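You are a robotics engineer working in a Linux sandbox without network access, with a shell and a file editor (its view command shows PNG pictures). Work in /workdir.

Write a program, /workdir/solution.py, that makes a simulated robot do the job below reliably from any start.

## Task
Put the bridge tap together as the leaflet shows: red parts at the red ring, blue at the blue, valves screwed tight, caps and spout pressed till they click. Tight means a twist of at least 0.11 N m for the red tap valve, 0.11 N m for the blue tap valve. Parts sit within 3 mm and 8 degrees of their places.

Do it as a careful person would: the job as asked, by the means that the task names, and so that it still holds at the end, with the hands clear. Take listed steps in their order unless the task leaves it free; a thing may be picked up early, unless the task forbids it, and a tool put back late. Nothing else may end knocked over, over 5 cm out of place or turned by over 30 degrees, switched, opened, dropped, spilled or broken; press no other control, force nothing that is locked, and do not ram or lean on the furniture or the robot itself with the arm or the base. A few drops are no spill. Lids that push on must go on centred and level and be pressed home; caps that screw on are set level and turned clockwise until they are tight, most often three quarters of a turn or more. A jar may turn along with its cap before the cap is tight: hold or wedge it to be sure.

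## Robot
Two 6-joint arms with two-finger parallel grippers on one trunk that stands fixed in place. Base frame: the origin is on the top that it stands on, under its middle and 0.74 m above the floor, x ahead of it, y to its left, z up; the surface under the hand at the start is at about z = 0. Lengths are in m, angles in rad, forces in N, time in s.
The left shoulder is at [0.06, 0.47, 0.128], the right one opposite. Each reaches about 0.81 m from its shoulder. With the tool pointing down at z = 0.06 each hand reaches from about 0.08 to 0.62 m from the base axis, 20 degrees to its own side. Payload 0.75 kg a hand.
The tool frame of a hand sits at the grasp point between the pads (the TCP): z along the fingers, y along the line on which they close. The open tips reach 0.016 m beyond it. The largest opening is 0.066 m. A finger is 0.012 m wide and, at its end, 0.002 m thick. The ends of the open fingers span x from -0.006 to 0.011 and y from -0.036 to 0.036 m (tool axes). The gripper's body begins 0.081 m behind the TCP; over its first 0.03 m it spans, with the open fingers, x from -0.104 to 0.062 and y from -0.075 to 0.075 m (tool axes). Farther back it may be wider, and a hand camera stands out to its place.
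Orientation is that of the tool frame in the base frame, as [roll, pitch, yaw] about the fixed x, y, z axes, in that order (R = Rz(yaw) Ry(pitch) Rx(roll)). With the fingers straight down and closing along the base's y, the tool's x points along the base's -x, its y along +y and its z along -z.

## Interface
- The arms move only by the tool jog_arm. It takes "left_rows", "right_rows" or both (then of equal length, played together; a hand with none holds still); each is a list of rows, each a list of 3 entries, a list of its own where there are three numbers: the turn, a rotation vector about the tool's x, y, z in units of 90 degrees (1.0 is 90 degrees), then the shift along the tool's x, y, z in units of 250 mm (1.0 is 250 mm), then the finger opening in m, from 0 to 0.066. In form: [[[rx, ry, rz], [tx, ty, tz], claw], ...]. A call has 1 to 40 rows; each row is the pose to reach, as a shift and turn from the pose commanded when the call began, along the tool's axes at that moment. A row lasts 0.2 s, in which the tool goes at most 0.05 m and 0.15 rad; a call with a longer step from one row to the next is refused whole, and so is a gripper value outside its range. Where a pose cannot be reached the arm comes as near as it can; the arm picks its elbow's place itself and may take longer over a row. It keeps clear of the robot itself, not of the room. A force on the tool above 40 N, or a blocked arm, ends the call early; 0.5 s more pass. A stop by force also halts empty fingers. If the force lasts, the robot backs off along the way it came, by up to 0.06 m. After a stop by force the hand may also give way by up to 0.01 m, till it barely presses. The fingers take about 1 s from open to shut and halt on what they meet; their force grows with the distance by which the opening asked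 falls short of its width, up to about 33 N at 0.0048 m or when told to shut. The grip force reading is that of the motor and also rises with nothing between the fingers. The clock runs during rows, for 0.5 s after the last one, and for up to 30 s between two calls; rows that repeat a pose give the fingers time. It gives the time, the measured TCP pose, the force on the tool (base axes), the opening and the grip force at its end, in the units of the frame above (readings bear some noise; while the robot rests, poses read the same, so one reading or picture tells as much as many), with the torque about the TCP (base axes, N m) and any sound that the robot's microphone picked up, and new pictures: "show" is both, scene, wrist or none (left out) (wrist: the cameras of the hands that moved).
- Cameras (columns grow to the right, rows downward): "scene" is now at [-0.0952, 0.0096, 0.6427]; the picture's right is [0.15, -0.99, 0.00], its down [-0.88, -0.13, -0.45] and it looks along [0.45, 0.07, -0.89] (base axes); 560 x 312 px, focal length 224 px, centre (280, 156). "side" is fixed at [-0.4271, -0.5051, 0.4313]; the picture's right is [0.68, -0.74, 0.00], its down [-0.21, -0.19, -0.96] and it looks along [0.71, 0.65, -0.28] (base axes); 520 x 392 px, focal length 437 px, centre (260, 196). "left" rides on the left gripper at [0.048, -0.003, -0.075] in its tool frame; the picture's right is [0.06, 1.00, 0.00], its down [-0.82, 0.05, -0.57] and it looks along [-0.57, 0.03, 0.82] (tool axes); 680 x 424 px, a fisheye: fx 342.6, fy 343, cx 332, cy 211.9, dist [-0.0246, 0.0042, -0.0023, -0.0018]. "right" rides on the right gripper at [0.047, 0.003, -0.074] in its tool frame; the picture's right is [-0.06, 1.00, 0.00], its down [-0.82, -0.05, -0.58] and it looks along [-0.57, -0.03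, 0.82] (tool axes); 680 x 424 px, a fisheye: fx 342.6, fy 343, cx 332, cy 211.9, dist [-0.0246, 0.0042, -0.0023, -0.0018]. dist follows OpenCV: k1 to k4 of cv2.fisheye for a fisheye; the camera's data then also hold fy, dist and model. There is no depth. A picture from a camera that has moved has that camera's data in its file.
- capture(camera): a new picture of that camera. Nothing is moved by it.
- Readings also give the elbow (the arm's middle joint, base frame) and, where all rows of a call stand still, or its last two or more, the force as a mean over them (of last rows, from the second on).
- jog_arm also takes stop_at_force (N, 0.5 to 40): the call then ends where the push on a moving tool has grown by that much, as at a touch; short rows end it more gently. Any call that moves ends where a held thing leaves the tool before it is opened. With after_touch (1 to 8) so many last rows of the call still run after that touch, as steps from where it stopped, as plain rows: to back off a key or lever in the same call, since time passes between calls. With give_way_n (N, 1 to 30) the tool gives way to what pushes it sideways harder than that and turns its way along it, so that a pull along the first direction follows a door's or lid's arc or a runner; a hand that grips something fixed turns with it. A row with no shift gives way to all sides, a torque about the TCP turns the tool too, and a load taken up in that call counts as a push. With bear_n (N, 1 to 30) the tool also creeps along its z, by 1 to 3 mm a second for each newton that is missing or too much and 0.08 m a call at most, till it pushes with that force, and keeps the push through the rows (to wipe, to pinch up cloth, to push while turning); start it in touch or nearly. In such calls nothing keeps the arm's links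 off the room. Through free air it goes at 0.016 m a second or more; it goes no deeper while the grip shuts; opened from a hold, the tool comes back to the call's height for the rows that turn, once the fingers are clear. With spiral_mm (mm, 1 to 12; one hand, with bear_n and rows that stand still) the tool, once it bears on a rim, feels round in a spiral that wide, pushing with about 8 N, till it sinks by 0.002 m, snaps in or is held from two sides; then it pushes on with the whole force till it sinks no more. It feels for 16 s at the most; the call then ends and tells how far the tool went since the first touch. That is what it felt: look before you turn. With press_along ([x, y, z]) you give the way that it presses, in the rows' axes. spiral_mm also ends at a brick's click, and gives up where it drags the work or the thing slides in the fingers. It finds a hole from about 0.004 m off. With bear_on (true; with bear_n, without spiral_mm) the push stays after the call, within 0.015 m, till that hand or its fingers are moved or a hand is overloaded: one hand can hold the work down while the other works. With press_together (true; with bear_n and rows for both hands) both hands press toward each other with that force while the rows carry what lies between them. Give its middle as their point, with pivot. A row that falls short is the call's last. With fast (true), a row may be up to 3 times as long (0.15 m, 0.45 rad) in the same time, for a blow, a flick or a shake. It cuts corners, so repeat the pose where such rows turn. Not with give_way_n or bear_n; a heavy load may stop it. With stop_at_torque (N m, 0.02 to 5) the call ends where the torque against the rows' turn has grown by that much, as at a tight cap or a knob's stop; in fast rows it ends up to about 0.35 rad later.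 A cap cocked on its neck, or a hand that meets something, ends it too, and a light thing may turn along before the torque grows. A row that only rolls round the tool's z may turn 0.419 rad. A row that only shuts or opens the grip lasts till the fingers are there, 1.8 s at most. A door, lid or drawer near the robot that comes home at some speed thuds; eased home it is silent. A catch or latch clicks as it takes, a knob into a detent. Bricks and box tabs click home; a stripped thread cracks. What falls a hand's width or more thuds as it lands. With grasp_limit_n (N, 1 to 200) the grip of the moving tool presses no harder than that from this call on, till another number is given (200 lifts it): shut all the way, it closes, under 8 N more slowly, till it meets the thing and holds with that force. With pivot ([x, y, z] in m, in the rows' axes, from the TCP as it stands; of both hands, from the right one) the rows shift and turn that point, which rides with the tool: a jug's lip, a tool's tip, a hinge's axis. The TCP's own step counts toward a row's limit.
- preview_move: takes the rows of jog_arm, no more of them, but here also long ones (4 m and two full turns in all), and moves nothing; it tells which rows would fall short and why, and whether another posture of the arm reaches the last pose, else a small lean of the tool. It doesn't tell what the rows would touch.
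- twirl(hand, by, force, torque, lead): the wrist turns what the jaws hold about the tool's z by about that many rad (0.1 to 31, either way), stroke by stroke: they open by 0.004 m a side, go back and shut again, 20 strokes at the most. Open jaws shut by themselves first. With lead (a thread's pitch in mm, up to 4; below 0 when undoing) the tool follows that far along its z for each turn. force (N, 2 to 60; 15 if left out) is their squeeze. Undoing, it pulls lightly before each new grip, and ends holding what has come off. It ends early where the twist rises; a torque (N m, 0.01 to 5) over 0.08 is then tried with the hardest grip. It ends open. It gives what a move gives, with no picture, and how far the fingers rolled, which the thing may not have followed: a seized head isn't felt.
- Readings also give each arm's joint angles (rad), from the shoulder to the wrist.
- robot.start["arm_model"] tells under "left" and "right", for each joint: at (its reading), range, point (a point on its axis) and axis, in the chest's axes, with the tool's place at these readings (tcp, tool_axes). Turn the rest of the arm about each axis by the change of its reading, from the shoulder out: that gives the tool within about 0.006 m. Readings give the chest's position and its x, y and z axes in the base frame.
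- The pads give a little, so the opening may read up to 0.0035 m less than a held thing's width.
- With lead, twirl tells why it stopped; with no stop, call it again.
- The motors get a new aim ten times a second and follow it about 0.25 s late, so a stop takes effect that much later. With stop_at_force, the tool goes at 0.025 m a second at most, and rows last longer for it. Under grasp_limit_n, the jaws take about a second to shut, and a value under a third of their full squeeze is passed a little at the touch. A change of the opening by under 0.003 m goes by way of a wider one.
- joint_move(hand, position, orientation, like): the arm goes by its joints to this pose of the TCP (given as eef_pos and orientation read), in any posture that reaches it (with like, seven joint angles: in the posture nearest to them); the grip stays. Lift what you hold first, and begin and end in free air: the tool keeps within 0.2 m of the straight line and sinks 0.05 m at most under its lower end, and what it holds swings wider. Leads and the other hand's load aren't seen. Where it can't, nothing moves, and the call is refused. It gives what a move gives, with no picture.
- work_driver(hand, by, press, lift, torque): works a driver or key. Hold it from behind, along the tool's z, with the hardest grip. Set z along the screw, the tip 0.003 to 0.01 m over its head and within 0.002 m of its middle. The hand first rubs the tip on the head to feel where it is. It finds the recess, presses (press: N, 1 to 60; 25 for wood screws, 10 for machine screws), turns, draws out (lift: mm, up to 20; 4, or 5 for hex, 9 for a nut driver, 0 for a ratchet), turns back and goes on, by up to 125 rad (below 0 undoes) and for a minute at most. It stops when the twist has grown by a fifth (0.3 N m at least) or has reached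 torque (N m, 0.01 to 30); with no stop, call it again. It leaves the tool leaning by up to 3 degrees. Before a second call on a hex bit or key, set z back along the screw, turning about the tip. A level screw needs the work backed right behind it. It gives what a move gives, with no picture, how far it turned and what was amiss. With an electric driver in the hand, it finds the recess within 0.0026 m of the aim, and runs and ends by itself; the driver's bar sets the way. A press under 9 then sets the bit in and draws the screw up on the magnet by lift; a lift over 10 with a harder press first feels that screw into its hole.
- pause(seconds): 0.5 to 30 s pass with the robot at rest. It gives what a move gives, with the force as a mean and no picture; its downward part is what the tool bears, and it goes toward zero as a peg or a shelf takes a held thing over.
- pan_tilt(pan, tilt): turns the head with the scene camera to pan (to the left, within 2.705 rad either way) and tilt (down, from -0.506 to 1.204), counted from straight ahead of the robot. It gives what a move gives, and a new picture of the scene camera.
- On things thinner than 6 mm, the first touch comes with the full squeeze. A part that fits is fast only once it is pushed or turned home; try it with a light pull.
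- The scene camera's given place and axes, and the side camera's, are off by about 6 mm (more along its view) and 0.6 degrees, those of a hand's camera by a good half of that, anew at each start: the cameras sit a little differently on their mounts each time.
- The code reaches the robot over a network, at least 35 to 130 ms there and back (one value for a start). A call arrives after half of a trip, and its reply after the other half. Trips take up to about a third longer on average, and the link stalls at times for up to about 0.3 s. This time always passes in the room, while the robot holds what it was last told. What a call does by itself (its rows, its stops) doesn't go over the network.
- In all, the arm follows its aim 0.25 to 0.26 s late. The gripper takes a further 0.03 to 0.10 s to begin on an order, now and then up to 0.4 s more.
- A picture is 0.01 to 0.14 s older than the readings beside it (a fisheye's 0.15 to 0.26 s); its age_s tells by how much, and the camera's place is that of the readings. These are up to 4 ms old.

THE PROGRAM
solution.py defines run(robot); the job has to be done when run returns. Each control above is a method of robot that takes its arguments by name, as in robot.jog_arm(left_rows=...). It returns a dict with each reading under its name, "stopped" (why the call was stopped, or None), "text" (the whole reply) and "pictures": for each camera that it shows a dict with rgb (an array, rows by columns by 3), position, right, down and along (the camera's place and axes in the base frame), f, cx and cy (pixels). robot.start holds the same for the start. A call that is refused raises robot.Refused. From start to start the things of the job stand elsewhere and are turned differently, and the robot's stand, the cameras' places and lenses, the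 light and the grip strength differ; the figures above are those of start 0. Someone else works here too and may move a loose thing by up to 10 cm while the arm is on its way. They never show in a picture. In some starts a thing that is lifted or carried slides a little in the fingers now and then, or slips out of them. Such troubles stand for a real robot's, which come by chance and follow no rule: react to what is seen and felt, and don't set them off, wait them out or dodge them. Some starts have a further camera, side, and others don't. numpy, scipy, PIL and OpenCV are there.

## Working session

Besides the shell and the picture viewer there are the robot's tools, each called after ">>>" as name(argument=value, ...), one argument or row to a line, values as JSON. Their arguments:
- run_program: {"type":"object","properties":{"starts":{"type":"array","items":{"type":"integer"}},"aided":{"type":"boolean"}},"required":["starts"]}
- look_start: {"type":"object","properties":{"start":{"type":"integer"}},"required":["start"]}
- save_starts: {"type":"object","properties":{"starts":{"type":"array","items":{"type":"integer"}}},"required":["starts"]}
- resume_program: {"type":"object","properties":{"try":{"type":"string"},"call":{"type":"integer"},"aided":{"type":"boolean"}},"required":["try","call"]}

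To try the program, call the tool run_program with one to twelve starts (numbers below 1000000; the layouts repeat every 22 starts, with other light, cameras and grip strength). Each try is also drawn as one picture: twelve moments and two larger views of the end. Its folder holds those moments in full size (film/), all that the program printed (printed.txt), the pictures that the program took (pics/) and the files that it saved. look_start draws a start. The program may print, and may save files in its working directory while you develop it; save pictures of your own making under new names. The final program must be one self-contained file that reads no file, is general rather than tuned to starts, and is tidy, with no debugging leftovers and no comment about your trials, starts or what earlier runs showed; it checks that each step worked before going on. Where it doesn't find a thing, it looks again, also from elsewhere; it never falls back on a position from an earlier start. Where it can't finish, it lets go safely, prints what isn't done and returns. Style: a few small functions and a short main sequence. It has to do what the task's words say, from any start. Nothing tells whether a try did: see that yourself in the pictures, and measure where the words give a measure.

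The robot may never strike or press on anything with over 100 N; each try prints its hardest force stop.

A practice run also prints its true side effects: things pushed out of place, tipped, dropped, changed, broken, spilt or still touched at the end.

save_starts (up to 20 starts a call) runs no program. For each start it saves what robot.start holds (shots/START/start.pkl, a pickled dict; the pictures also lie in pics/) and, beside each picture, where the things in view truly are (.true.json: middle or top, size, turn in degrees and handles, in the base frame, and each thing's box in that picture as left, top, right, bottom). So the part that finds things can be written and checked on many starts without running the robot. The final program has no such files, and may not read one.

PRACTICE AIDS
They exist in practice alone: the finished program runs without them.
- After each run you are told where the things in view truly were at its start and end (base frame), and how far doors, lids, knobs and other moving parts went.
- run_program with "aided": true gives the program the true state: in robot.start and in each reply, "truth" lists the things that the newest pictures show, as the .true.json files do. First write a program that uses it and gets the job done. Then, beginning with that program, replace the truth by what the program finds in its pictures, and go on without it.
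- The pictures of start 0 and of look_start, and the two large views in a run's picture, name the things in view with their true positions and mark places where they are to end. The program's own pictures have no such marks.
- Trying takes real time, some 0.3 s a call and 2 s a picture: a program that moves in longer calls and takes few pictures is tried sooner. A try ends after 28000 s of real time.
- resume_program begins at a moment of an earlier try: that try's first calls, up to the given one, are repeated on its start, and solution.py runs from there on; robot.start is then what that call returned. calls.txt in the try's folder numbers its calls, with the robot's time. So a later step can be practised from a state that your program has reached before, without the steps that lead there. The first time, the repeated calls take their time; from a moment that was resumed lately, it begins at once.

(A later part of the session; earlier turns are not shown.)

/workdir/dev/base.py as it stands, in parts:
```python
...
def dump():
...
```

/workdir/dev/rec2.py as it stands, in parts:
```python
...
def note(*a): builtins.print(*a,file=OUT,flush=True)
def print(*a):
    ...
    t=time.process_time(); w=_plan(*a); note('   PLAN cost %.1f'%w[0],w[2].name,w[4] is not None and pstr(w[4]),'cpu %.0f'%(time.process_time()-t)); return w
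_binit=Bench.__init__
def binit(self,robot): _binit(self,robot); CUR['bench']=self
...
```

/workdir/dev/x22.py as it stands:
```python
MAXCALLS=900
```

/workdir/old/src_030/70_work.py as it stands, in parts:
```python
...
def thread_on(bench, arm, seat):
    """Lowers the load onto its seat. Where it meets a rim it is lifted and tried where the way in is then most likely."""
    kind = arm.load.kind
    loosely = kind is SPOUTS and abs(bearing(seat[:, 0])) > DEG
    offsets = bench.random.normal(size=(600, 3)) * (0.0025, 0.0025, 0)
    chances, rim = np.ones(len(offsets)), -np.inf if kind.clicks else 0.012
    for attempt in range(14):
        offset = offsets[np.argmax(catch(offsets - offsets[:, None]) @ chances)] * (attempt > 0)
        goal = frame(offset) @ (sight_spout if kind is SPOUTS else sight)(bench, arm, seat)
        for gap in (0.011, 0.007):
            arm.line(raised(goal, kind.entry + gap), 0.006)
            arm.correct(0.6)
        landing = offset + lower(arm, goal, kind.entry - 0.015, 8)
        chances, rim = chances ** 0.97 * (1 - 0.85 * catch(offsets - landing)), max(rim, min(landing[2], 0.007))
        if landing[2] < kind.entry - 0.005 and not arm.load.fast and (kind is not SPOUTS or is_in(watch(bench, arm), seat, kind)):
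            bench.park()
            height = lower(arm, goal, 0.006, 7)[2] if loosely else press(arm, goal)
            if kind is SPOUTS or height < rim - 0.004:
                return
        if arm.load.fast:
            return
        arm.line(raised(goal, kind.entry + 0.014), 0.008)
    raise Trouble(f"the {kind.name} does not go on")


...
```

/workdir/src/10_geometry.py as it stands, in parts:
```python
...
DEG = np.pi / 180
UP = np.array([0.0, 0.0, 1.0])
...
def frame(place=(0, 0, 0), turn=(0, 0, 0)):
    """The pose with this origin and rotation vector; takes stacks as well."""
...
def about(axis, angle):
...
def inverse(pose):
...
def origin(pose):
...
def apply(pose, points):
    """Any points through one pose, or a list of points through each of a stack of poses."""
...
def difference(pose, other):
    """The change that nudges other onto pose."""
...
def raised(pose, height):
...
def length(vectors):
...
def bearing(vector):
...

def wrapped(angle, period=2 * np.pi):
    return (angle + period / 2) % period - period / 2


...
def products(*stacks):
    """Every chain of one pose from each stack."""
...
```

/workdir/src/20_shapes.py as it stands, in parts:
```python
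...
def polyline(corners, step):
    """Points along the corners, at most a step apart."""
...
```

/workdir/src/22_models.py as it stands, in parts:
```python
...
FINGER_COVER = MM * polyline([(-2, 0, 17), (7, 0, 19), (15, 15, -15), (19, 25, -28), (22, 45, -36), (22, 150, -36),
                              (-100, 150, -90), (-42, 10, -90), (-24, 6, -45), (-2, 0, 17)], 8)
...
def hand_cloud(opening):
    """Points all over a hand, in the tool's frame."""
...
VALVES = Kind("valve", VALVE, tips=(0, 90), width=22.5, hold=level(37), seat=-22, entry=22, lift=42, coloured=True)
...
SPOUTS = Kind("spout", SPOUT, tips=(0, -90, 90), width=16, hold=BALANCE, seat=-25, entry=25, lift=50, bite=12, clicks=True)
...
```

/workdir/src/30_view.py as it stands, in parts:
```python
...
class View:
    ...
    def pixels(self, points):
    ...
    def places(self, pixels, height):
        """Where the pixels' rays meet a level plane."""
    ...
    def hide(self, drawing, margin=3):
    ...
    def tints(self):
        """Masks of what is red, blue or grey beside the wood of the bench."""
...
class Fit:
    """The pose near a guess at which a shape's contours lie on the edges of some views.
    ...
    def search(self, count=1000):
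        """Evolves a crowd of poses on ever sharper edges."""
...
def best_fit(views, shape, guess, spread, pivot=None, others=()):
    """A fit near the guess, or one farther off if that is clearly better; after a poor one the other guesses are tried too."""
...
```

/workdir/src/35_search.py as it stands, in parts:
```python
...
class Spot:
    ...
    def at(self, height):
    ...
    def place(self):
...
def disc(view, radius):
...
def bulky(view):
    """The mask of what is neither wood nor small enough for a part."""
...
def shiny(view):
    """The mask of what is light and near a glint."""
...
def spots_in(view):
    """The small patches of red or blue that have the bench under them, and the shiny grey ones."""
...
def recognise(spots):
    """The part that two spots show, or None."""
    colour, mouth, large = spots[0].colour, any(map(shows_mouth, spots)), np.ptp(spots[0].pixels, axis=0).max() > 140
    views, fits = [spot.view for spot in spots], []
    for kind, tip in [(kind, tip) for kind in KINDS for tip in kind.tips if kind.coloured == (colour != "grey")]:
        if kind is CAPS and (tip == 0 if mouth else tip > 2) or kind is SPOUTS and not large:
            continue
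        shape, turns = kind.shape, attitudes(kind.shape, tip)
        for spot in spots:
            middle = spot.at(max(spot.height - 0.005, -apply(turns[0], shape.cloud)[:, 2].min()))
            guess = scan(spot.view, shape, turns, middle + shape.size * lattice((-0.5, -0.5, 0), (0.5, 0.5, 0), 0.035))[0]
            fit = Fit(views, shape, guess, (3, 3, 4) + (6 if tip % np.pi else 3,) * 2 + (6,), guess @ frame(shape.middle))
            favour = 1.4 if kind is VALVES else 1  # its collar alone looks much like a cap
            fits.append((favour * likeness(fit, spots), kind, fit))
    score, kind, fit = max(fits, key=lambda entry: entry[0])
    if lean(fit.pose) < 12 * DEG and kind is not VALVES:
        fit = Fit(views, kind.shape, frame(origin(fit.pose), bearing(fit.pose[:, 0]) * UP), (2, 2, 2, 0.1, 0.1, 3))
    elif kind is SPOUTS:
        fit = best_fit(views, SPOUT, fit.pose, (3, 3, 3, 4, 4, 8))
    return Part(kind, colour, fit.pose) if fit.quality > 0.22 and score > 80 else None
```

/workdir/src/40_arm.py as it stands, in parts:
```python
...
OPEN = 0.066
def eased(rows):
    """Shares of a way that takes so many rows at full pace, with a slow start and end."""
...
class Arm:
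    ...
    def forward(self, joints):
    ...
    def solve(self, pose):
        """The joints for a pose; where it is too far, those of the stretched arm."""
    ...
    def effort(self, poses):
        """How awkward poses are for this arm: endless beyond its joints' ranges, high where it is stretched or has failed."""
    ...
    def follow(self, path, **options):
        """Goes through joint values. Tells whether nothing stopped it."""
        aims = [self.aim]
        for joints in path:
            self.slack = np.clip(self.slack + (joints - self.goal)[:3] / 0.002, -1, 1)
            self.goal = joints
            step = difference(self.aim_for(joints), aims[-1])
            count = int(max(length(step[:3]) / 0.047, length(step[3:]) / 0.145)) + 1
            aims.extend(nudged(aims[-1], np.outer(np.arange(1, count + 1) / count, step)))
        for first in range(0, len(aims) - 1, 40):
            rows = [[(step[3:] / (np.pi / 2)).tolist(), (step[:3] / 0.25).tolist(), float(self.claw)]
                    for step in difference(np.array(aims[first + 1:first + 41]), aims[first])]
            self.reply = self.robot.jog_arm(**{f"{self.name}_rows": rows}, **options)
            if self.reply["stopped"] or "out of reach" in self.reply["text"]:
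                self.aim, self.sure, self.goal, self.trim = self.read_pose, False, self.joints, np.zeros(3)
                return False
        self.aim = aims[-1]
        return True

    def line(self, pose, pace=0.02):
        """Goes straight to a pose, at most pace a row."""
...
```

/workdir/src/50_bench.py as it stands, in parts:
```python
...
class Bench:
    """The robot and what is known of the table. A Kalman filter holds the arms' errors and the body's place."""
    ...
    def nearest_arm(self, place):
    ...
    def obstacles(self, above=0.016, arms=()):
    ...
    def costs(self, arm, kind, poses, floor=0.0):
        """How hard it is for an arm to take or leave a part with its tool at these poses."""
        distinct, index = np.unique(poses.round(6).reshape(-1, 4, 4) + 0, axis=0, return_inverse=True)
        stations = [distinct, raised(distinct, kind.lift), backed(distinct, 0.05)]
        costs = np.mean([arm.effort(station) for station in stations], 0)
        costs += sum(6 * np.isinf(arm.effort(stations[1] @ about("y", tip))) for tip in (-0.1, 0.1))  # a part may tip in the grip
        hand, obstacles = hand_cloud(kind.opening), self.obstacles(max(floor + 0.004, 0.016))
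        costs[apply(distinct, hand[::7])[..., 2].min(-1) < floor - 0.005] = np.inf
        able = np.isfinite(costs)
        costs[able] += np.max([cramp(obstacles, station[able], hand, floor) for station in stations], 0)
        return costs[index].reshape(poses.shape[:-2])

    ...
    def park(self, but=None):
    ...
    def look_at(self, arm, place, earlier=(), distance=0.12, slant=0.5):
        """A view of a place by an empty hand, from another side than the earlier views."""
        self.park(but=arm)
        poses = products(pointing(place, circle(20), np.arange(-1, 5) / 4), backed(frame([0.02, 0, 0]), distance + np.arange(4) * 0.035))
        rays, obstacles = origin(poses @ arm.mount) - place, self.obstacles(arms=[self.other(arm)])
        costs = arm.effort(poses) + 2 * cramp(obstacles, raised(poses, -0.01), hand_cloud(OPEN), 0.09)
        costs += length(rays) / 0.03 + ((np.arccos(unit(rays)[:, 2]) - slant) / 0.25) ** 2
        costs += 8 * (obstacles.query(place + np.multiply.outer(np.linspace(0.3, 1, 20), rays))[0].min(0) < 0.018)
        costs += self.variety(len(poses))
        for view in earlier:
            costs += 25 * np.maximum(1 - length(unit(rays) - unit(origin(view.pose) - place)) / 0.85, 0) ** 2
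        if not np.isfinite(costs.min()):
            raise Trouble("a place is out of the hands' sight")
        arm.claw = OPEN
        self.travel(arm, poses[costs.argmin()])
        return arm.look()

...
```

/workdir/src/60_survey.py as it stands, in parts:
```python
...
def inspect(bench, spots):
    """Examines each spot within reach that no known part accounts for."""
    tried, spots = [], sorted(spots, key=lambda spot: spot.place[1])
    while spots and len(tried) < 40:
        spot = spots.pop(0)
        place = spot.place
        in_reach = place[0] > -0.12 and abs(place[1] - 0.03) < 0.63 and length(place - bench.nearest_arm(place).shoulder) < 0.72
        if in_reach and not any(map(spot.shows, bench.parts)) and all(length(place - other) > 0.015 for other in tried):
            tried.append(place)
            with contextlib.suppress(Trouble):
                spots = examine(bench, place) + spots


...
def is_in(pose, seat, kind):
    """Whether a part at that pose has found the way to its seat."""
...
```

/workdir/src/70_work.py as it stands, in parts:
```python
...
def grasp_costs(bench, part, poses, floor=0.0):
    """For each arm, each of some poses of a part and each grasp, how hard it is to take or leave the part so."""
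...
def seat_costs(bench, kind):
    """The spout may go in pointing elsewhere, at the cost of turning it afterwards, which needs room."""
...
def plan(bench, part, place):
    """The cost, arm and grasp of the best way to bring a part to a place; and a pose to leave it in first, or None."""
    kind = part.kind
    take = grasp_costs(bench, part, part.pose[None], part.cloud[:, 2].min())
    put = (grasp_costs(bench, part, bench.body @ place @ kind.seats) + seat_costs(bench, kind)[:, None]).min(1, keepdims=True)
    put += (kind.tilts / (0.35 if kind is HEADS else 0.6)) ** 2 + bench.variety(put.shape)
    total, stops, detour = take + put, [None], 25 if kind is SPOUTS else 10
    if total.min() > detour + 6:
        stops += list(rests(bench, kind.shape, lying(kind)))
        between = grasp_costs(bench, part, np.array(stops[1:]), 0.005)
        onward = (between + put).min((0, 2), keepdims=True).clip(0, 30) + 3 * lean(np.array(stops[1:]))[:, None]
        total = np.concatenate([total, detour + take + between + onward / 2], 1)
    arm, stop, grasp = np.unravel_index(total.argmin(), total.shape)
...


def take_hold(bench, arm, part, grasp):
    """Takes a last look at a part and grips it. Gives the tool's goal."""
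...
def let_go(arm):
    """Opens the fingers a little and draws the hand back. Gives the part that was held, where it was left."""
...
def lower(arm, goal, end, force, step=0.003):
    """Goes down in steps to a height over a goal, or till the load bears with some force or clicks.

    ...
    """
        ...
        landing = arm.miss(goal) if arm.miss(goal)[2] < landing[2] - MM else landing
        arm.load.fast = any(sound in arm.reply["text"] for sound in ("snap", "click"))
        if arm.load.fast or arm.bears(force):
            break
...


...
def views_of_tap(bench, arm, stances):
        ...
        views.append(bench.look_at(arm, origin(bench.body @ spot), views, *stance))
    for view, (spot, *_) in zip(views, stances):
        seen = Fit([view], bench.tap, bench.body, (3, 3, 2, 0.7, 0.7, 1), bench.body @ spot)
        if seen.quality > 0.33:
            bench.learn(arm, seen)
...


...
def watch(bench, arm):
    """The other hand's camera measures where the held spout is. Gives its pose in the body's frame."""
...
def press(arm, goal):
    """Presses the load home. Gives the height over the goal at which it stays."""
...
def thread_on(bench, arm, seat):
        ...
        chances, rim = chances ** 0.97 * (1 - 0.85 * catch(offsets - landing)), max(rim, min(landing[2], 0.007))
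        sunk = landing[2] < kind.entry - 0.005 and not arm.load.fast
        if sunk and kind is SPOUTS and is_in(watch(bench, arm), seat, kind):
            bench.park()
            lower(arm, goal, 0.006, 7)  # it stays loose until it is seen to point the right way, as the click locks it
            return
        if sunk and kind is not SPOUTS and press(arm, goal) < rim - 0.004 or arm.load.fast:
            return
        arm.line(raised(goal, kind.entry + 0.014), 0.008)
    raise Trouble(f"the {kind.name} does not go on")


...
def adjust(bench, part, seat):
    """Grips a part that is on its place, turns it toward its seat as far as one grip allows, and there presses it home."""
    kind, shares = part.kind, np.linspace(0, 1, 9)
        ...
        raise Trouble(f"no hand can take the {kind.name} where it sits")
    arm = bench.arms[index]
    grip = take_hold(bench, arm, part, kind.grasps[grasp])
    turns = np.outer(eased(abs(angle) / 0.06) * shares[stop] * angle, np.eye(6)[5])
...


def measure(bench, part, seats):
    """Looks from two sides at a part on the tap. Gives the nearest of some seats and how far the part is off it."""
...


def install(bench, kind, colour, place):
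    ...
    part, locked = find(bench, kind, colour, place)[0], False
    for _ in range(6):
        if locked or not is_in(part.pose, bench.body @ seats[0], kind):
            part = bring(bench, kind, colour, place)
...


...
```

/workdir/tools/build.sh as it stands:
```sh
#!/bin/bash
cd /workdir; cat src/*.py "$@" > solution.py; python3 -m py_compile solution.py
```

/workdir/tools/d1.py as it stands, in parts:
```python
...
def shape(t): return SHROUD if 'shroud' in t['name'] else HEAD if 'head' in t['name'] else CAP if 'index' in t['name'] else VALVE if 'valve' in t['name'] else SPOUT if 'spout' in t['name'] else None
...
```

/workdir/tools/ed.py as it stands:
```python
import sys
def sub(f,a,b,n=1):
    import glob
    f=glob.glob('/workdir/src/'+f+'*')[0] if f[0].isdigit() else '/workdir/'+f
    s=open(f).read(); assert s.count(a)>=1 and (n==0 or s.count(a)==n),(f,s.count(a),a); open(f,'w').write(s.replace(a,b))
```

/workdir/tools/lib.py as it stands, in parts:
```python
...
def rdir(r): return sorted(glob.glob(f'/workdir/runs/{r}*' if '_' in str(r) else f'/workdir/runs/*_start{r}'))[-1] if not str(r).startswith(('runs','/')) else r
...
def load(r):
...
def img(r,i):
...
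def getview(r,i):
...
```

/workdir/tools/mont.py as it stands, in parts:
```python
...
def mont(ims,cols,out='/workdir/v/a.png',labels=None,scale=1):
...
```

View /workdir/v/a.png

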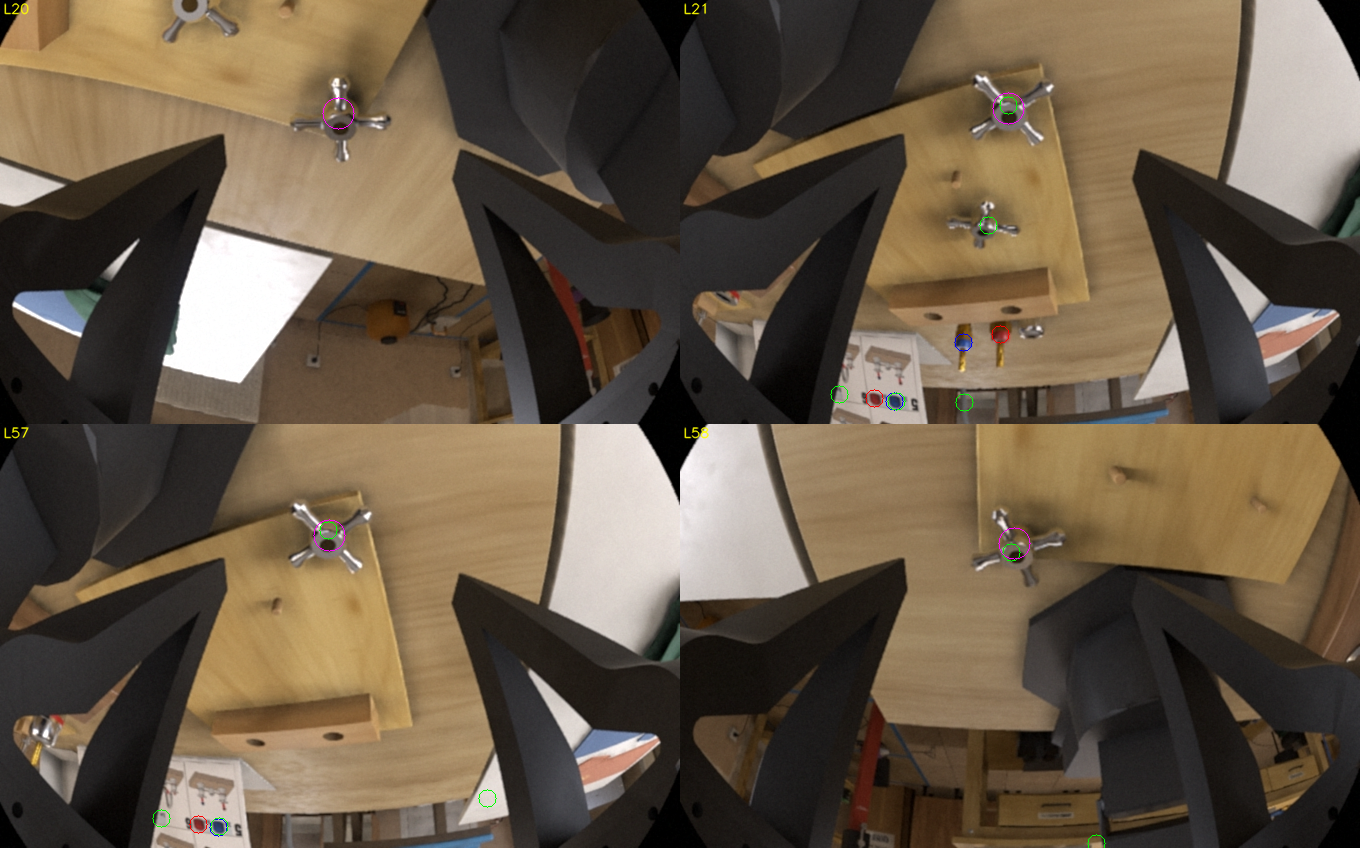

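```bash
cd /workdir/tools; export OMP_NUM_THREADS=1; cat s10.py | head -20; cat > h6.py <<'E'
from lib import *
r='032_start105'; L=load(r); R=[x for x in L['keep']['rec'] if x['ids']==['L57','L58']][0]; out=[]; SS=[]
for i,fr,(c,px) in zip(R['ids'],R['free'],R['spots']):
    v=getview(r,i); v.free=np.unpackbits(fr)[:v.free.size].reshape(v.free.shape).astype(np.float32); S=spots_in(v); SS.append(S)
    im=img(r,i)//np.where(v.free>0,1,3).astype(np.uint8)[...,None]
    im[bulky(v),0]=255
    for s in S: im[tuple(s.pixels.T[::-1])]=(0,255,0); print(i,s.colour,len(s.pixels),s.place)
    im[tuple(px.T[::-1])]=(0,0,255); out.append(im)
v=getview(r,'L20'); im=img(r,'L20'); im[bulky(v),0]=255; im[v.tints['grey'],1]=200; im[shiny(v),2]=255; out.append(im)
mont(out,3,scale=.7)
E
python3 h6.py
```

```text
from lib import *
r='028_start80'; L=load(r)
def recs(r,ids):
    R=[x for x in load(r)['keep']['rec'] if x['ids']==ids][0]; V=[getview(r,i) for i in ids]
    for v,f in zip(V,R['free']): v.tints; v.free=np.float32(np.unpackbits(f)[:v.free.size].reshape(v.free.shape))
    return [Spot(v,c,p.astype(int),R['height']) for v,(c,p) in zip(V,R['spots'])]
if __name__=='__main__':
  for r,ids,c in (('028_start80',['R17','R18'],[.145,-.046,.015]),('028_start82',load('028_start82')['keep']['rec'][-1]['ids'],[.192,-.213,.015])):
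    S=recs(r,ids); V=[s.view for s in S]; p=recognise(S); print(pstr(p.pose),(p.middle-c)*1e3); P=p.pose
    for sp in ((3,3,4,6,6,6),(6,6,8,6,6,12),(9,9,12,18,18,18),(3,3,3,3,3,12)):
        for piv in (frame(SPOUT.middle),np.eye(4)):
            f=Fit(V,SPOUT,P,sp,P@piv); print(sp,'q%.2f'%f.quality,(apply(f.pose,SPOUT.middle)-c)*1e3)
L57 red 60 [ 1.22 -0.21  0.02]
L57 blue 54 [ 1.23 -0.12  0.02]
L57 grey 163 [0.17 0.58 0.02]
L57 grey 22 [0.79 0.78 0.02]
L57 grey 39 [ 1.23 -0.42  0.02]
L57 grey 198 [ 1.22 -0.12  0.02]
L57 grey 17 [2.08 0.98 0.02]
L58 grey 2776 [0.17 0.59 0.02]
L58 grey 26 [-1.41  0.09  0.02]
```

View /workdir/v/a.png

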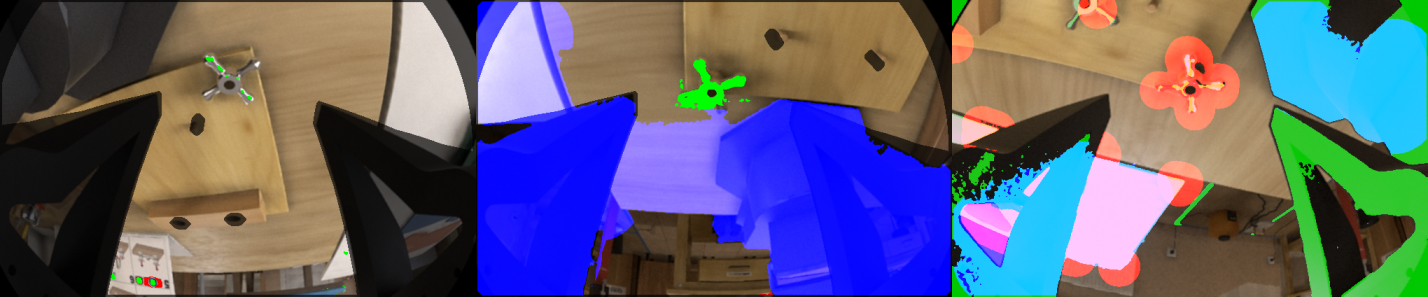

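```bash
cd /workdir/tools; export OMP_NUM_THREADS=1; cat > h7.py <<'E'
from lib import *
import re
def cases(r):
    L=load(r); ids=[]; on=False
    for l in open(rdir(r)+'/out.txt'):
        if l.startswith('=='): on=l.startswith('== examine')
        m=re.search(r'capture ([LR]\d+)',l)
        if on and m: ids.append(m[1])
    for i in ids:
        lens,pose=L['views'][i]; T=L['log'][lens['call']][2].get('truth') or []
        tool=pose@inverse(L['keep']['mount'][i[0]=='R'])
        def off(t): p=apply(inverse(tool),np.array(t['centre'])); return length(p[:2]-(-.02,0))
        T=[t for t in T if re.search('shroud|head|valve|cap',t['name']) and off(t)<.02 and t['centre'][2]<.07]
        yield i,tool,(min(T,key=off) if T else None)
def mk(r,i,tool):
    v=getview(r,i)
    for side in (1,-1):
        corners = v.pixels(apply(tool, (FINGER_COVER + (0, .033, 0)) * (1, side, 1)))
        v.hide(cv2.fillPoly(np.zeros(v.free.shape, np.uint8), [corners.astype(np.int32)], 1))
    return v
def tints(self,mode):
    colour = np.log(cv2.GaussianBlur(self.rgb, (0, 0), self.focus[0] / 270) + 0.1)
    warmth = colour[..., :1] - colour[..., 1:]
    ok=(self.free>0)&((self.rgb.max(2)>.6) if mode>=1 else True)
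    distance = length(self.places(self.grid, 0) - (0.25, 0, 0))[ok]
    wood = np.median(warmth[ok][distance <= max(0.55, np.percentile(distance, 25))], 0)
    redness, warmth = np.moveaxis(warmth - wood, -1, 0)
    blue = warmth < -0.72
    if mode>=2:
        k=disc(self,0.05).shape[0]
        loc=(cv2.medianBlur(np.uint8(np.clip(warmth,-.08,.3)*200+100),min(k,255))-100.)/200
        warmth=warmth-loc
    return {"red": redness > 0.38, "blue": blue, "grey": (warmth < -(0.22 if mode<3 else .17)) & ~ndimage.binary_dilation(blue, iterations=3)}
if __name__=='__main__':
  R=[]
  for d in sorted(glob.glob('/workdir/runs/03[02]_*')+glob.glob('/workdir/runs/029_*')):
    r=d.split('/')[-1]
    for i,tool,t in cases(r):
        v=mk(r,i,tool); row=[]
        if t is None: c=apply(tool,np.array([-.02,0,.13])); col='none'
        else: c=np.array(t['centre']); col='red' if 'red' in t['name'] else 'blue' if 'blue' in t['name'] else 'grey'
        for mode in range(4):
            v.__dict__['tints']=tints(v,mode)
            S=[s for s in spots_in(v) if col in(s.colour,'none') and length(s.at(c[2])-c)<.025]
            row.append(max([len(s.pixels) for s in S],default=0))
        R.append((r,i,t and t['name'],col,row))
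  pickle.dump(R,open('/tmp/h7.pkl','wb'))
  for key in ('head','shroud','tap valve','cap',None):
    A=np.array([x[4] for x in R if (x[2] is None if key is None else x[2] and key in x[2])]); print(key,len(A),'zero',(A==0).sum(0),'<300',(A<300).sum(0),'pct5',np.percentile(A,5,axis=0),'med',np.median(A,0),'95',np.percentile(A,95,axis=0))
  for x in R:
    if x[2] and min(x[4])<100: print(*x)
E
time python3 h7.py
```

```text
Still running in the background as job /tmp/bash_jobs.1000/9f6af42c0d33 (pid 10181).
```

```bash
cd /workdir/tools; cat > /tmp/e.py <<'E'
from ed import sub
sub('50','''        costs += sum(6 * np.isinf(arm.effort(stations[1] @ about("y", tip))) for tip in (-0.1, 0.1))  # a part may tip in the grip
''','')
sub('70','''    put = (grasp_costs(bench, part, bench.body @ place @ kind.seats) + seat_costs(bench, kind)[:, None]).min(1, keepdims=True)
''','''    seats = bench.body @ place @ kind.seats
    put = grasp_costs(bench, part, seats) + seat_costs(bench, kind)[:, None]
    tipped = products(raised(seats, kind.lift), kind.grasps, about("y", [-0.11, 0.11]))  # a part may tip so far in the grip
    put += 12 * np.isinf([arm.effort(tipped) for arm in bench.arms]).reshape(*put.shape, 2).any(-1)
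    put = put.min(1, keepdims=True)
''')
# sounds
sub('40','''            if self.reply["stopped"] or "out of reach"''','''            if self.load and any(sound in self.reply["text"] for sound in ("snap", "click")):
                self.load.fast = True
            if self.reply["stopped"] or "out of reach"''')
sub('70','''        arm.load.fast = any(sound in arm.reply["text"] for sound in ("snap", "click"))
''','')
sub('70','''        sunk = landing[2] < kind.entry - 0.005 and not arm.load.fast
        if sunk and kind is SPOUTS and is_in(watch(bench, arm), seat, kind):
            bench.park()
            lower(arm, goal, 0.006, 7)  # it stays loose until it is seen to point the right way, as the click locks it
            return
        if sunk and kind is not SPOUTS and press(arm, goal) < rim - 0.004 or arm.load.fast:
            return
''','''        if landing[2] < kind.entry - 0.005 and not arm.load.fast and (kind is not SPOUTS or is_in(watch(bench, arm), seat, kind)):
            bench.park()
            askew = kind is SPOUTS and abs(difference(arm.pose @ arm.load.pose, bench.body)[5]) > 3 * DEG  # the click would lock it so
            height = lower(arm, goal, 0.004, 7)[2] if askew else press(arm, goal)
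            if kind is SPOUTS or height < rim - 0.004:
                return
        if arm.load.fast:
            return
''')
s=open('/workdir/src/70_work.py').read()
a=s.index('    arm = bench.arms[index]\n'); b=s.index('def measure(')
s=s[:a]+'''    arm, grasp, turns = bench.arms[index], kind.grasps[grasp], about("z", eased(abs(angle) / 0.06) * shares[stop] * angle)
    way = upright(take_hold(bench, arm, part, grasp) @ inverse(grasp)) @ turns @ grasp
    bench.parts.remove(part)
    arm.line(way[0], 0.004)
    if arm.follow(arm.solve(way)) and shares[stop] == 1:
        press(arm, raised(way[-1], origin(bench.body @ seat - part.pose)[2]))
    bench.parts.append(dataclasses.replace(let_go(arm), pose=upright(part.pose) @ turns[-1]))
    return bench.parts[-1]


'''+s[b:]
open('/workdir/src/70_work.py','w').write(s)
sub('70','''Grips a part that is on its place, turns it toward its seat as far as one grip allows, and there presses it home.''','''Grips a part on its place, rights it, turns it toward its seat as far as one grip allows, and there presses it home.''')
sub('10','''def wrapped(''','''def upright(pose):
    return frame(origin(pose), bearing(pose[:, 0]) * UP)


def wrapped(''')
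sub('35','''frame(origin(fit.pose), bearing(fit.pose[:, 0]) * UP)''','''upright(fit.pose)''')
sub('70','''    for _ in range(6):
        if locked or not is_in(part.pose, bench.body @ seats[0], kind):''','''    for attempt in range(7):
        if locked or attempt == 4 and kind is not VALVES or not is_in(part.pose, bench.body @ seats[0], kind):''')
# registration
sub('70','''    for view, (spot, *_) in zip(views, stances):
        seen = Fit([view], bench.tap, bench.body, (3, 3, 2, 0.7, 0.7, 1), bench.body @ spot)
''','''    bench.doubt[18:, 18:] += np.diag([0.002, 0.002, 0.015]) ** 2  # the work on the body shifts it a little
    for view, (spot, *_) in zip(views, stances):
        seen = best_fit([view], bench.tap, bench.body, (3, 3, 2, 0.7, 0.7, 1.5), bench.body @ spot)
''')
sub('50','''raised(poses, -0.01), hand_cloud(OPEN), 0.09)''','''raised(poses, -0.01), np.r_[hand_cloud(OPEN), hand_cloud(0.02)], 0.09)''')
sub('dev/rec2.py','''_binit=Bench.__init__''','''_route=Bench.route
def route(self,arm,joints):
    path=_route(self,arm,joints); poses=arm.forward(polyline(path,.03)); ne=np.min([length(difference(poses,end)*np.repeat([1,.1],3)) for end in poses[[0,-1]]],0)
    g=self.obstacles().query(apply(poses,arm.cloud),distance_upper_bound=.035)[0].min(1)
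    if g.min()<.008: note('   ROUTE gap %.1f at %d/%d, ends %.1f %.1f'%(g.min()*1e3,g.argmin(),len(g),g[0]*1e3,g[-1]*1e3))
    return path
Bench.route=route
_binit=Bench.__init__''')
E
PYTHONPATH=. python3 /tmp/e.py && ./build.sh dev/rec2.py dev/x22.py
```

```text
(no output)
```

```bash
cat /tmp/bash_jobs.1000/9f6af42c0d33/stdout | head -50
```

```text
head 135 zero [5 1 1 1] <300 [5 1 1 1] pct5 [ 603.5 1078.4  795.  1238.8] med [1554. 1628. 1562. 1774.] 95 [2060.9 2344.3 2027.3 2224.3]
shroud 99 zero [0 0 0 0] <300 [0 0 0 0] pct5 [1198.7 1234.1 1083.4 1459.3] med [1695. 1734. 1741. 1873.] 95 [2064.1 2092.9 2161.8 2269. ]
tap valve 44 zero [0 0 0 0] <300 [0 0 0 0] pct5 [711.05 710.95 710.95 710.95] med [965.5 965.  965.  965. ] 95 [1253.5 1253.5 1253.5 1253.5]
cap 92 zero [0 0 0 0] <300 [0 0 0 0] pct5 [705.2 705.2 705.2 705.2] med [839. 839. 839. 839.] 95 [921.85 921.3  921.3  921.3 ]
None 496 zero [433 432 422 425] <300 [455 455 444 448] pct5 [0. 0. 0. 0.] med [0. 0. 0. 0.] 95 [763.5  731.   885.   887.75]
030_start101 L49 cross head grey [0, 0, 0, 0]
032_start105 L20 cross head grey [0, 2093, 1597, 1905]
032_start105 L56 cross head grey [0, 2132, 1663, 1958]
032_start105 L87 cross head grey [0, 2464, 1788, 2084]
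032_start105 L88 cross head grey [0, 2147, 1893, 2055]
```

```bash
cd /workdir/tools; export OMP_NUM_THREADS=1; cat > /tmp/e.py <<'E'
from ed import sub
sub('30','''        distance = length(self.places(self.grid, 0) - (0.25, 0, 0))[self.free > 0]
        wood = np.median(warmth[self.free > 0][distance''','''        lit = self.free * self.rgb.max(2) > 0.6
        distance = length(self.places(self.grid[lit], 0) - (0.25, 0, 0))
        wood = np.median(warmth[lit][distance''')
E
PYTHONPATH=. python3 /tmp/e.py; python3 h5.py 032_start91 '[.372,.276,.053]' S1 L16 L17 L18 L19; awk '/== survey/{f=1} /== look_around/{f=0} f' ../runs/032_start91/out.txt | grep -E -A3 '== examine' | grep -E ' t[0-9]+ ' | cut -c1-50 | head -20
```

```text
S1 [201.74 137.85] 1.0 ('blue', array([0.39, 0.29, 0.02]), np.float64(1.5366998279639525))
L16 [ 33.19 -59.8 ] False ('grey', array([0.53, 0.22, 0.02]), np.float64(203.95430745317987))
L17 [169.69 273.52] 0.0 ('grey', array([0.41, 0.18, 0.02]), np.float64(64.68898436210058))
L18 [ 388.13 -479.65] False ('grey', array([-0.11,  0.52,  0.02]), np.float64(532.1318378380048))
L19 [667.01 281.61] 0.0 ('grey', array([0.1 , 0.66, 0.02]), np.float64(255.1920232654185))
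  #34 t93  l 21  [316.3 469.5 305.2] lag [-1.5  1.
  #35 t97  r 16  [ 143.6 -184.5  132.3] lag [-1.8 
  #39 t110  r 23  [ 405.9 -126.8  131.5] lag [-1.4
  #41 t115  r 15  [406.4 -69.6 131.2] lag [-0.8  1
  #43 t121  r 16  [ 317.2 -470.   301.1] lag [ 0.8
  #44 t125  l 12  [360.5 203.5 132.7] lag [-0.   1
  #48 t138  l 13  [260.5 221.7 131.4] lag [-0.9 -0
  #50 t143  l 18  [261.7 143.4 131.2] lag [ 0.3  0
  #52 t153  l 21  [114.5 249.9 131.4] lag [-0.4  0
  #54 t158  l 18  [179.7 201.  131.6] lag [ 0.6 -1
  #56 t169  l 25  [271.  366.3 132.6] lag [-0.2 -0
  #58 t174  l 18  [346.5 391.4 131.5] lag [-0.2  0
  #60 t184  l 21  [462.9 429.1 130.9] lag [ 0.1 -0
  #62 t189  l 16  [512.1 477.8 130. ] lag [ 0.2 -0
  #64 t202  l 40  [-62.2 596.  131.9] lag [-0.7 -0
  #66 t207  l 18  [-86.4 671.8 130.8] lag [-0.4  0
  #495 t1190  r 10  [ 316.9 -466.3  299.2] lag [0.
  #496 t1195  l 18  [-69.  572.3 134.1] lag [-1.4 
  #500 t1208  l 33  [-149.9  598.9  237.5] lag [ 0
  #502 t1213  l 21  [-71.8 557.6 238.2] lag [ 0.4 
```

```bash
cd /workdir/tools; export OMP_NUM_THREADS=1; cat > h8.py <<'E'
from h7 import *
seen=set(); tot=np.zeros(2,int); extra=np.zeros(2,int); sizes=[]
for d in sorted(glob.glob('/workdir/runs/0[123]*_*'))[::-1]:
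    r=d.split('/')[-1]
    if not os.path.exists(d+'/log.pkl') or r.split('_')[1] in seen: continue
    L=pickle.load(open(d+'/log.pkl','rb'))
    if not isinstance(L,dict) or 'S1' not in L['views'] or L['views']['S1'][0]['call']>10: continue
    T=[t for t in L['log'][L['views']['S1'][0]['call']][2].get('truth') or [] if re.search('shroud|head|valve|cap',t['name'])]
    if not T: continue
    seen.add(r.split('_')[1]); v=getview(r,'S1')
    for mode in (0,1):
        v.__dict__['tints']=tints(v,mode); S=spots_in(v); extra[mode]+=sum(-.12<s.place[0]<.7 and abs(s.place[1]-.03)<.63 for s in S)
        for t in T:
            c=np.array(t['centre']); col='red' if 'red' in t['name'] else 'blue' if 'blue' in t['name'] else 'grey'
            n=max([len(s.pixels) for s in S if s.colour==col and length(s.at(c[2])-c)<.03],default=0); tot[mode]+=1
            if n<9: print(r,mode,t['name'],c,n)
print(len(seen),tot,extra)
E
time python3 h8.py
```

```text
032_start97 0 blue tap valve [0.37 0.24 0.05] 7
032_start97 1 blue tap valve [0.37 0.24 0.05] 7
032_start91 0 blue tap valve [0.37 0.28 0.05] 0
032_start91 1 blue tap valve [0.37 0.28 0.05] 3
032_start89 0 blue tap valve [0.33 0.16 0.05] 0
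032_start89 0 blue index cap [ 0.42 -0.31  0.02] 8
032_start89 1 blue tap valve [0.33 0.16 0.05] 0
032_start89 1 blue index cap [ 0.42 -0.31  0.02] 8
032_start103 0 red tap valve [0.55 0.5  0.01] 0
032_start103 1 red tap valve [0.55 0.5  0.01] 0
030_start96 0 blue tap valve [0.5  0.23 0.04] 3
030_start96 1 blue tap valve [0.5  0.23 0.04] 4
030_start100 0 blue tap valve [0.39 0.27 0.05] 3
030_start100 1 blue tap valve [0.39 0.27 0.05] 4
029_start104 0 blue tap valve [0.41 0.17 0.05] 4
029_start104 0 blue index cap [ 0.36 -0.29  0.02] 8
029_start104 1 blue tap valve [0.41 0.17 0.05] 4
029_start104 1 blue index cap [ 0.36 -0.29  0.02] 8
028_start85 0 blue tap valve [0.45 0.26 0.05] 6
028_start85 0 blue index cap [ 0.48 -0.22  0.01] 7
028_start85 1 blue tap valve [0.45 0.26 0.05] 7
028_start85 1 blue index cap [ 0.48 -0.22  0.01] 7
028_start82 0 blue tap valve [0.41 0.17 0.05] 0
028_start82 0 blue index cap [ 0.36 -0.29  0.02] 7
028_start82 1 blue tap valve [0.41 0.17 0.05] 0
028_start82 1 blue index cap [ 0.36 -0.29  0.02] 8
027_start81 0 red tap valve [0.55 0.5  0.01] 0
027_start81 1 red tap valve [0.55 0.5  0.01] 0
027_start75 0 blue tap valve [0.37 0.24 0.05] 0
027_start75 0 blue index cap [ 0.45 -0.31  0.02] 8
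027_start75 1 blue tap valve [0.37 0.24 0.05] 0
027_start75 1 blue index cap [ 0.45 -0.31  0.02] 8
023_start64 0 blue tap valve [0.32 0.28 0.05] 6
023_start64 0 blue index cap [ 0.41 -0.11  0.01] 7
023_start64 1 blue tap valve [0.32 0.28 0.05] 6
023_start64 1 blue index cap [ 0.41 -0.11  0.01] 7
023_start45 0 blue tap valve [0.33 0.16 0.05] 6
023_start45 1 blue tap valve [0.33 0.16 0.05] 7
022_start59 0 red tap valve [0.55 0.5  0.01] 0
022_start59 1 red tap valve [0.55 0.5  0.01] 0
022_start53 0 blue tap valve [0.37 0.24 0.05] 0
022_start53 0 blue index cap [ 0.45 -0.31  0.02] 3
022_start53 1 blue tap valve [0.37 0.24 0.05] 0
022_start53 1 blue index cap [ 0.45 -0.31  0.02] 5
022_start50 0 blue tap valve [0.43 0.32 0.05] 2
022_start50 1 blue tap valve [0.43 0.32 0.05] 2
022_start48 0 blue tap valve [0.5  0.21 0.04] 2
022_start48 1 red tap valve [0.45 0.26 0.05] 8
022_start48 1 blue tap valve [0.5  0.21 0.04] 3
43 [344 344] [497 503]
real	0m23.241s
user	0m21.383s
sys	0m1.514s
```

```bash
cd /workdir/tools; export OMP_NUM_THREADS=1; sed -e 's/blue = warmth < -0.72/blue = warmth < TH[0]/' -e 's/^import re/import re\nTH=[-.72]/' -i h7.py; sed -e 's/for mode in (0,1):/for mode in (0,1,2):/' -e "s/v.__dict__\['tints'\]=tints(v,mode)/TH[0]=(-.62,-.54,-.46)[mode]; v.__dict__['tints']=tints(v,1)/" -e 's/np.zeros(2,int)/np.zeros(3,int)/g' -e 's/if n<9/if n<5/' h8.py > h9.py; python3 h9.py
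```

```text
032_start89 0 blue tap valve [0.33 0.16 0.05] 3
032_start103 0 red tap valve [0.55 0.5  0.01] 0
032_start103 1 red tap valve [0.55 0.5  0.01] 0
032_start103 2 red tap valve [0.55 0.5  0.01] 0
029_start94 2 cross head [0.37 0.45 0.01] 0
029_start90 2 cross head [0.56 0.32 0.01] 0
028_start82 0 blue tap valve [0.41 0.17 0.05] 4
028_start82 2 cross head [0.49 0.27 0.01] 0
028_start80 2 valve shroud [0.29 0.5  0.02] 0
027_start81 0 red tap valve [0.55 0.5  0.01] 0
027_start81 1 red tap valve [0.55 0.5  0.01] 0
027_start81 2 red tap valve [0.55 0.5  0.01] 0
027_start75 0 blue tap valve [0.37 0.24 0.05] 0
027_start75 1 blue tap valve [0.37 0.24 0.05] 3
023_start64 2 valve shroud [0.2  0.36 0.02] 0
023_start64 2 cross head [0.09 0.33 0.01] 0
023_start64 2 valve shroud [0.26 0.11 0.01] 0
023_start44 2 cross head [0.4  0.17 0.01] 0
022_start60 2 valve shroud [0.33 0.26 0.02] 0
022_start60 2 cross head [0.49 0.27 0.01] 4
022_start60 2 cross head [0.06 0.28 0.01] 0
022_start59 0 red tap valve [0.55 0.5  0.01] 0
022_start59 1 red tap valve [0.55 0.5  0.01] 0
022_start59 2 valve shroud [0.1  0.34 0.01] 0
022_start59 2 red tap valve [0.55 0.5  0.01] 0
022_start53 0 blue tap valve [0.37 0.24 0.05] 0
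022_start53 1 blue tap valve [0.37 0.24 0.05] 0
022_start53 2 blue tap valve [0.37 0.24 0.05] 3
022_start50 2 valve shroud [0.1  0.12 0.01] 0
022_start48 0 blue tap valve [0.5  0.21 0.04] 4
43 [344 344 344] [ 514  624 1069]
```

```bash
cd /workdir/tools; cat > /tmp/e.py <<'E'
from ed import sub
sub('30','''        blue = warmth < -0.72
''','''        blue = warmth < (-0.72 if "dist" in self.lens else -0.58)  # the scene camera's coarse picture makes small things paler
''')
sub('60','''        in_reach = place[0] > -0.12 and abs(place[1] - 0.03) < 0.63 and length(place - bench.nearest_arm(place).shoulder) < 0.72
''','''        on_bench = place[0] > (-0.12 if bench.failures else 0) and abs(place[1] - 0.03) < 0.63
        in_reach = on_bench and length(place - bench.nearest_arm(place).shoulder) < 0.72
''')
E
PYTHONPATH=. python3 /tmp/e.py && ./build.sh dev/rec2.py dev/x22.py
```

```text
(no output)
```

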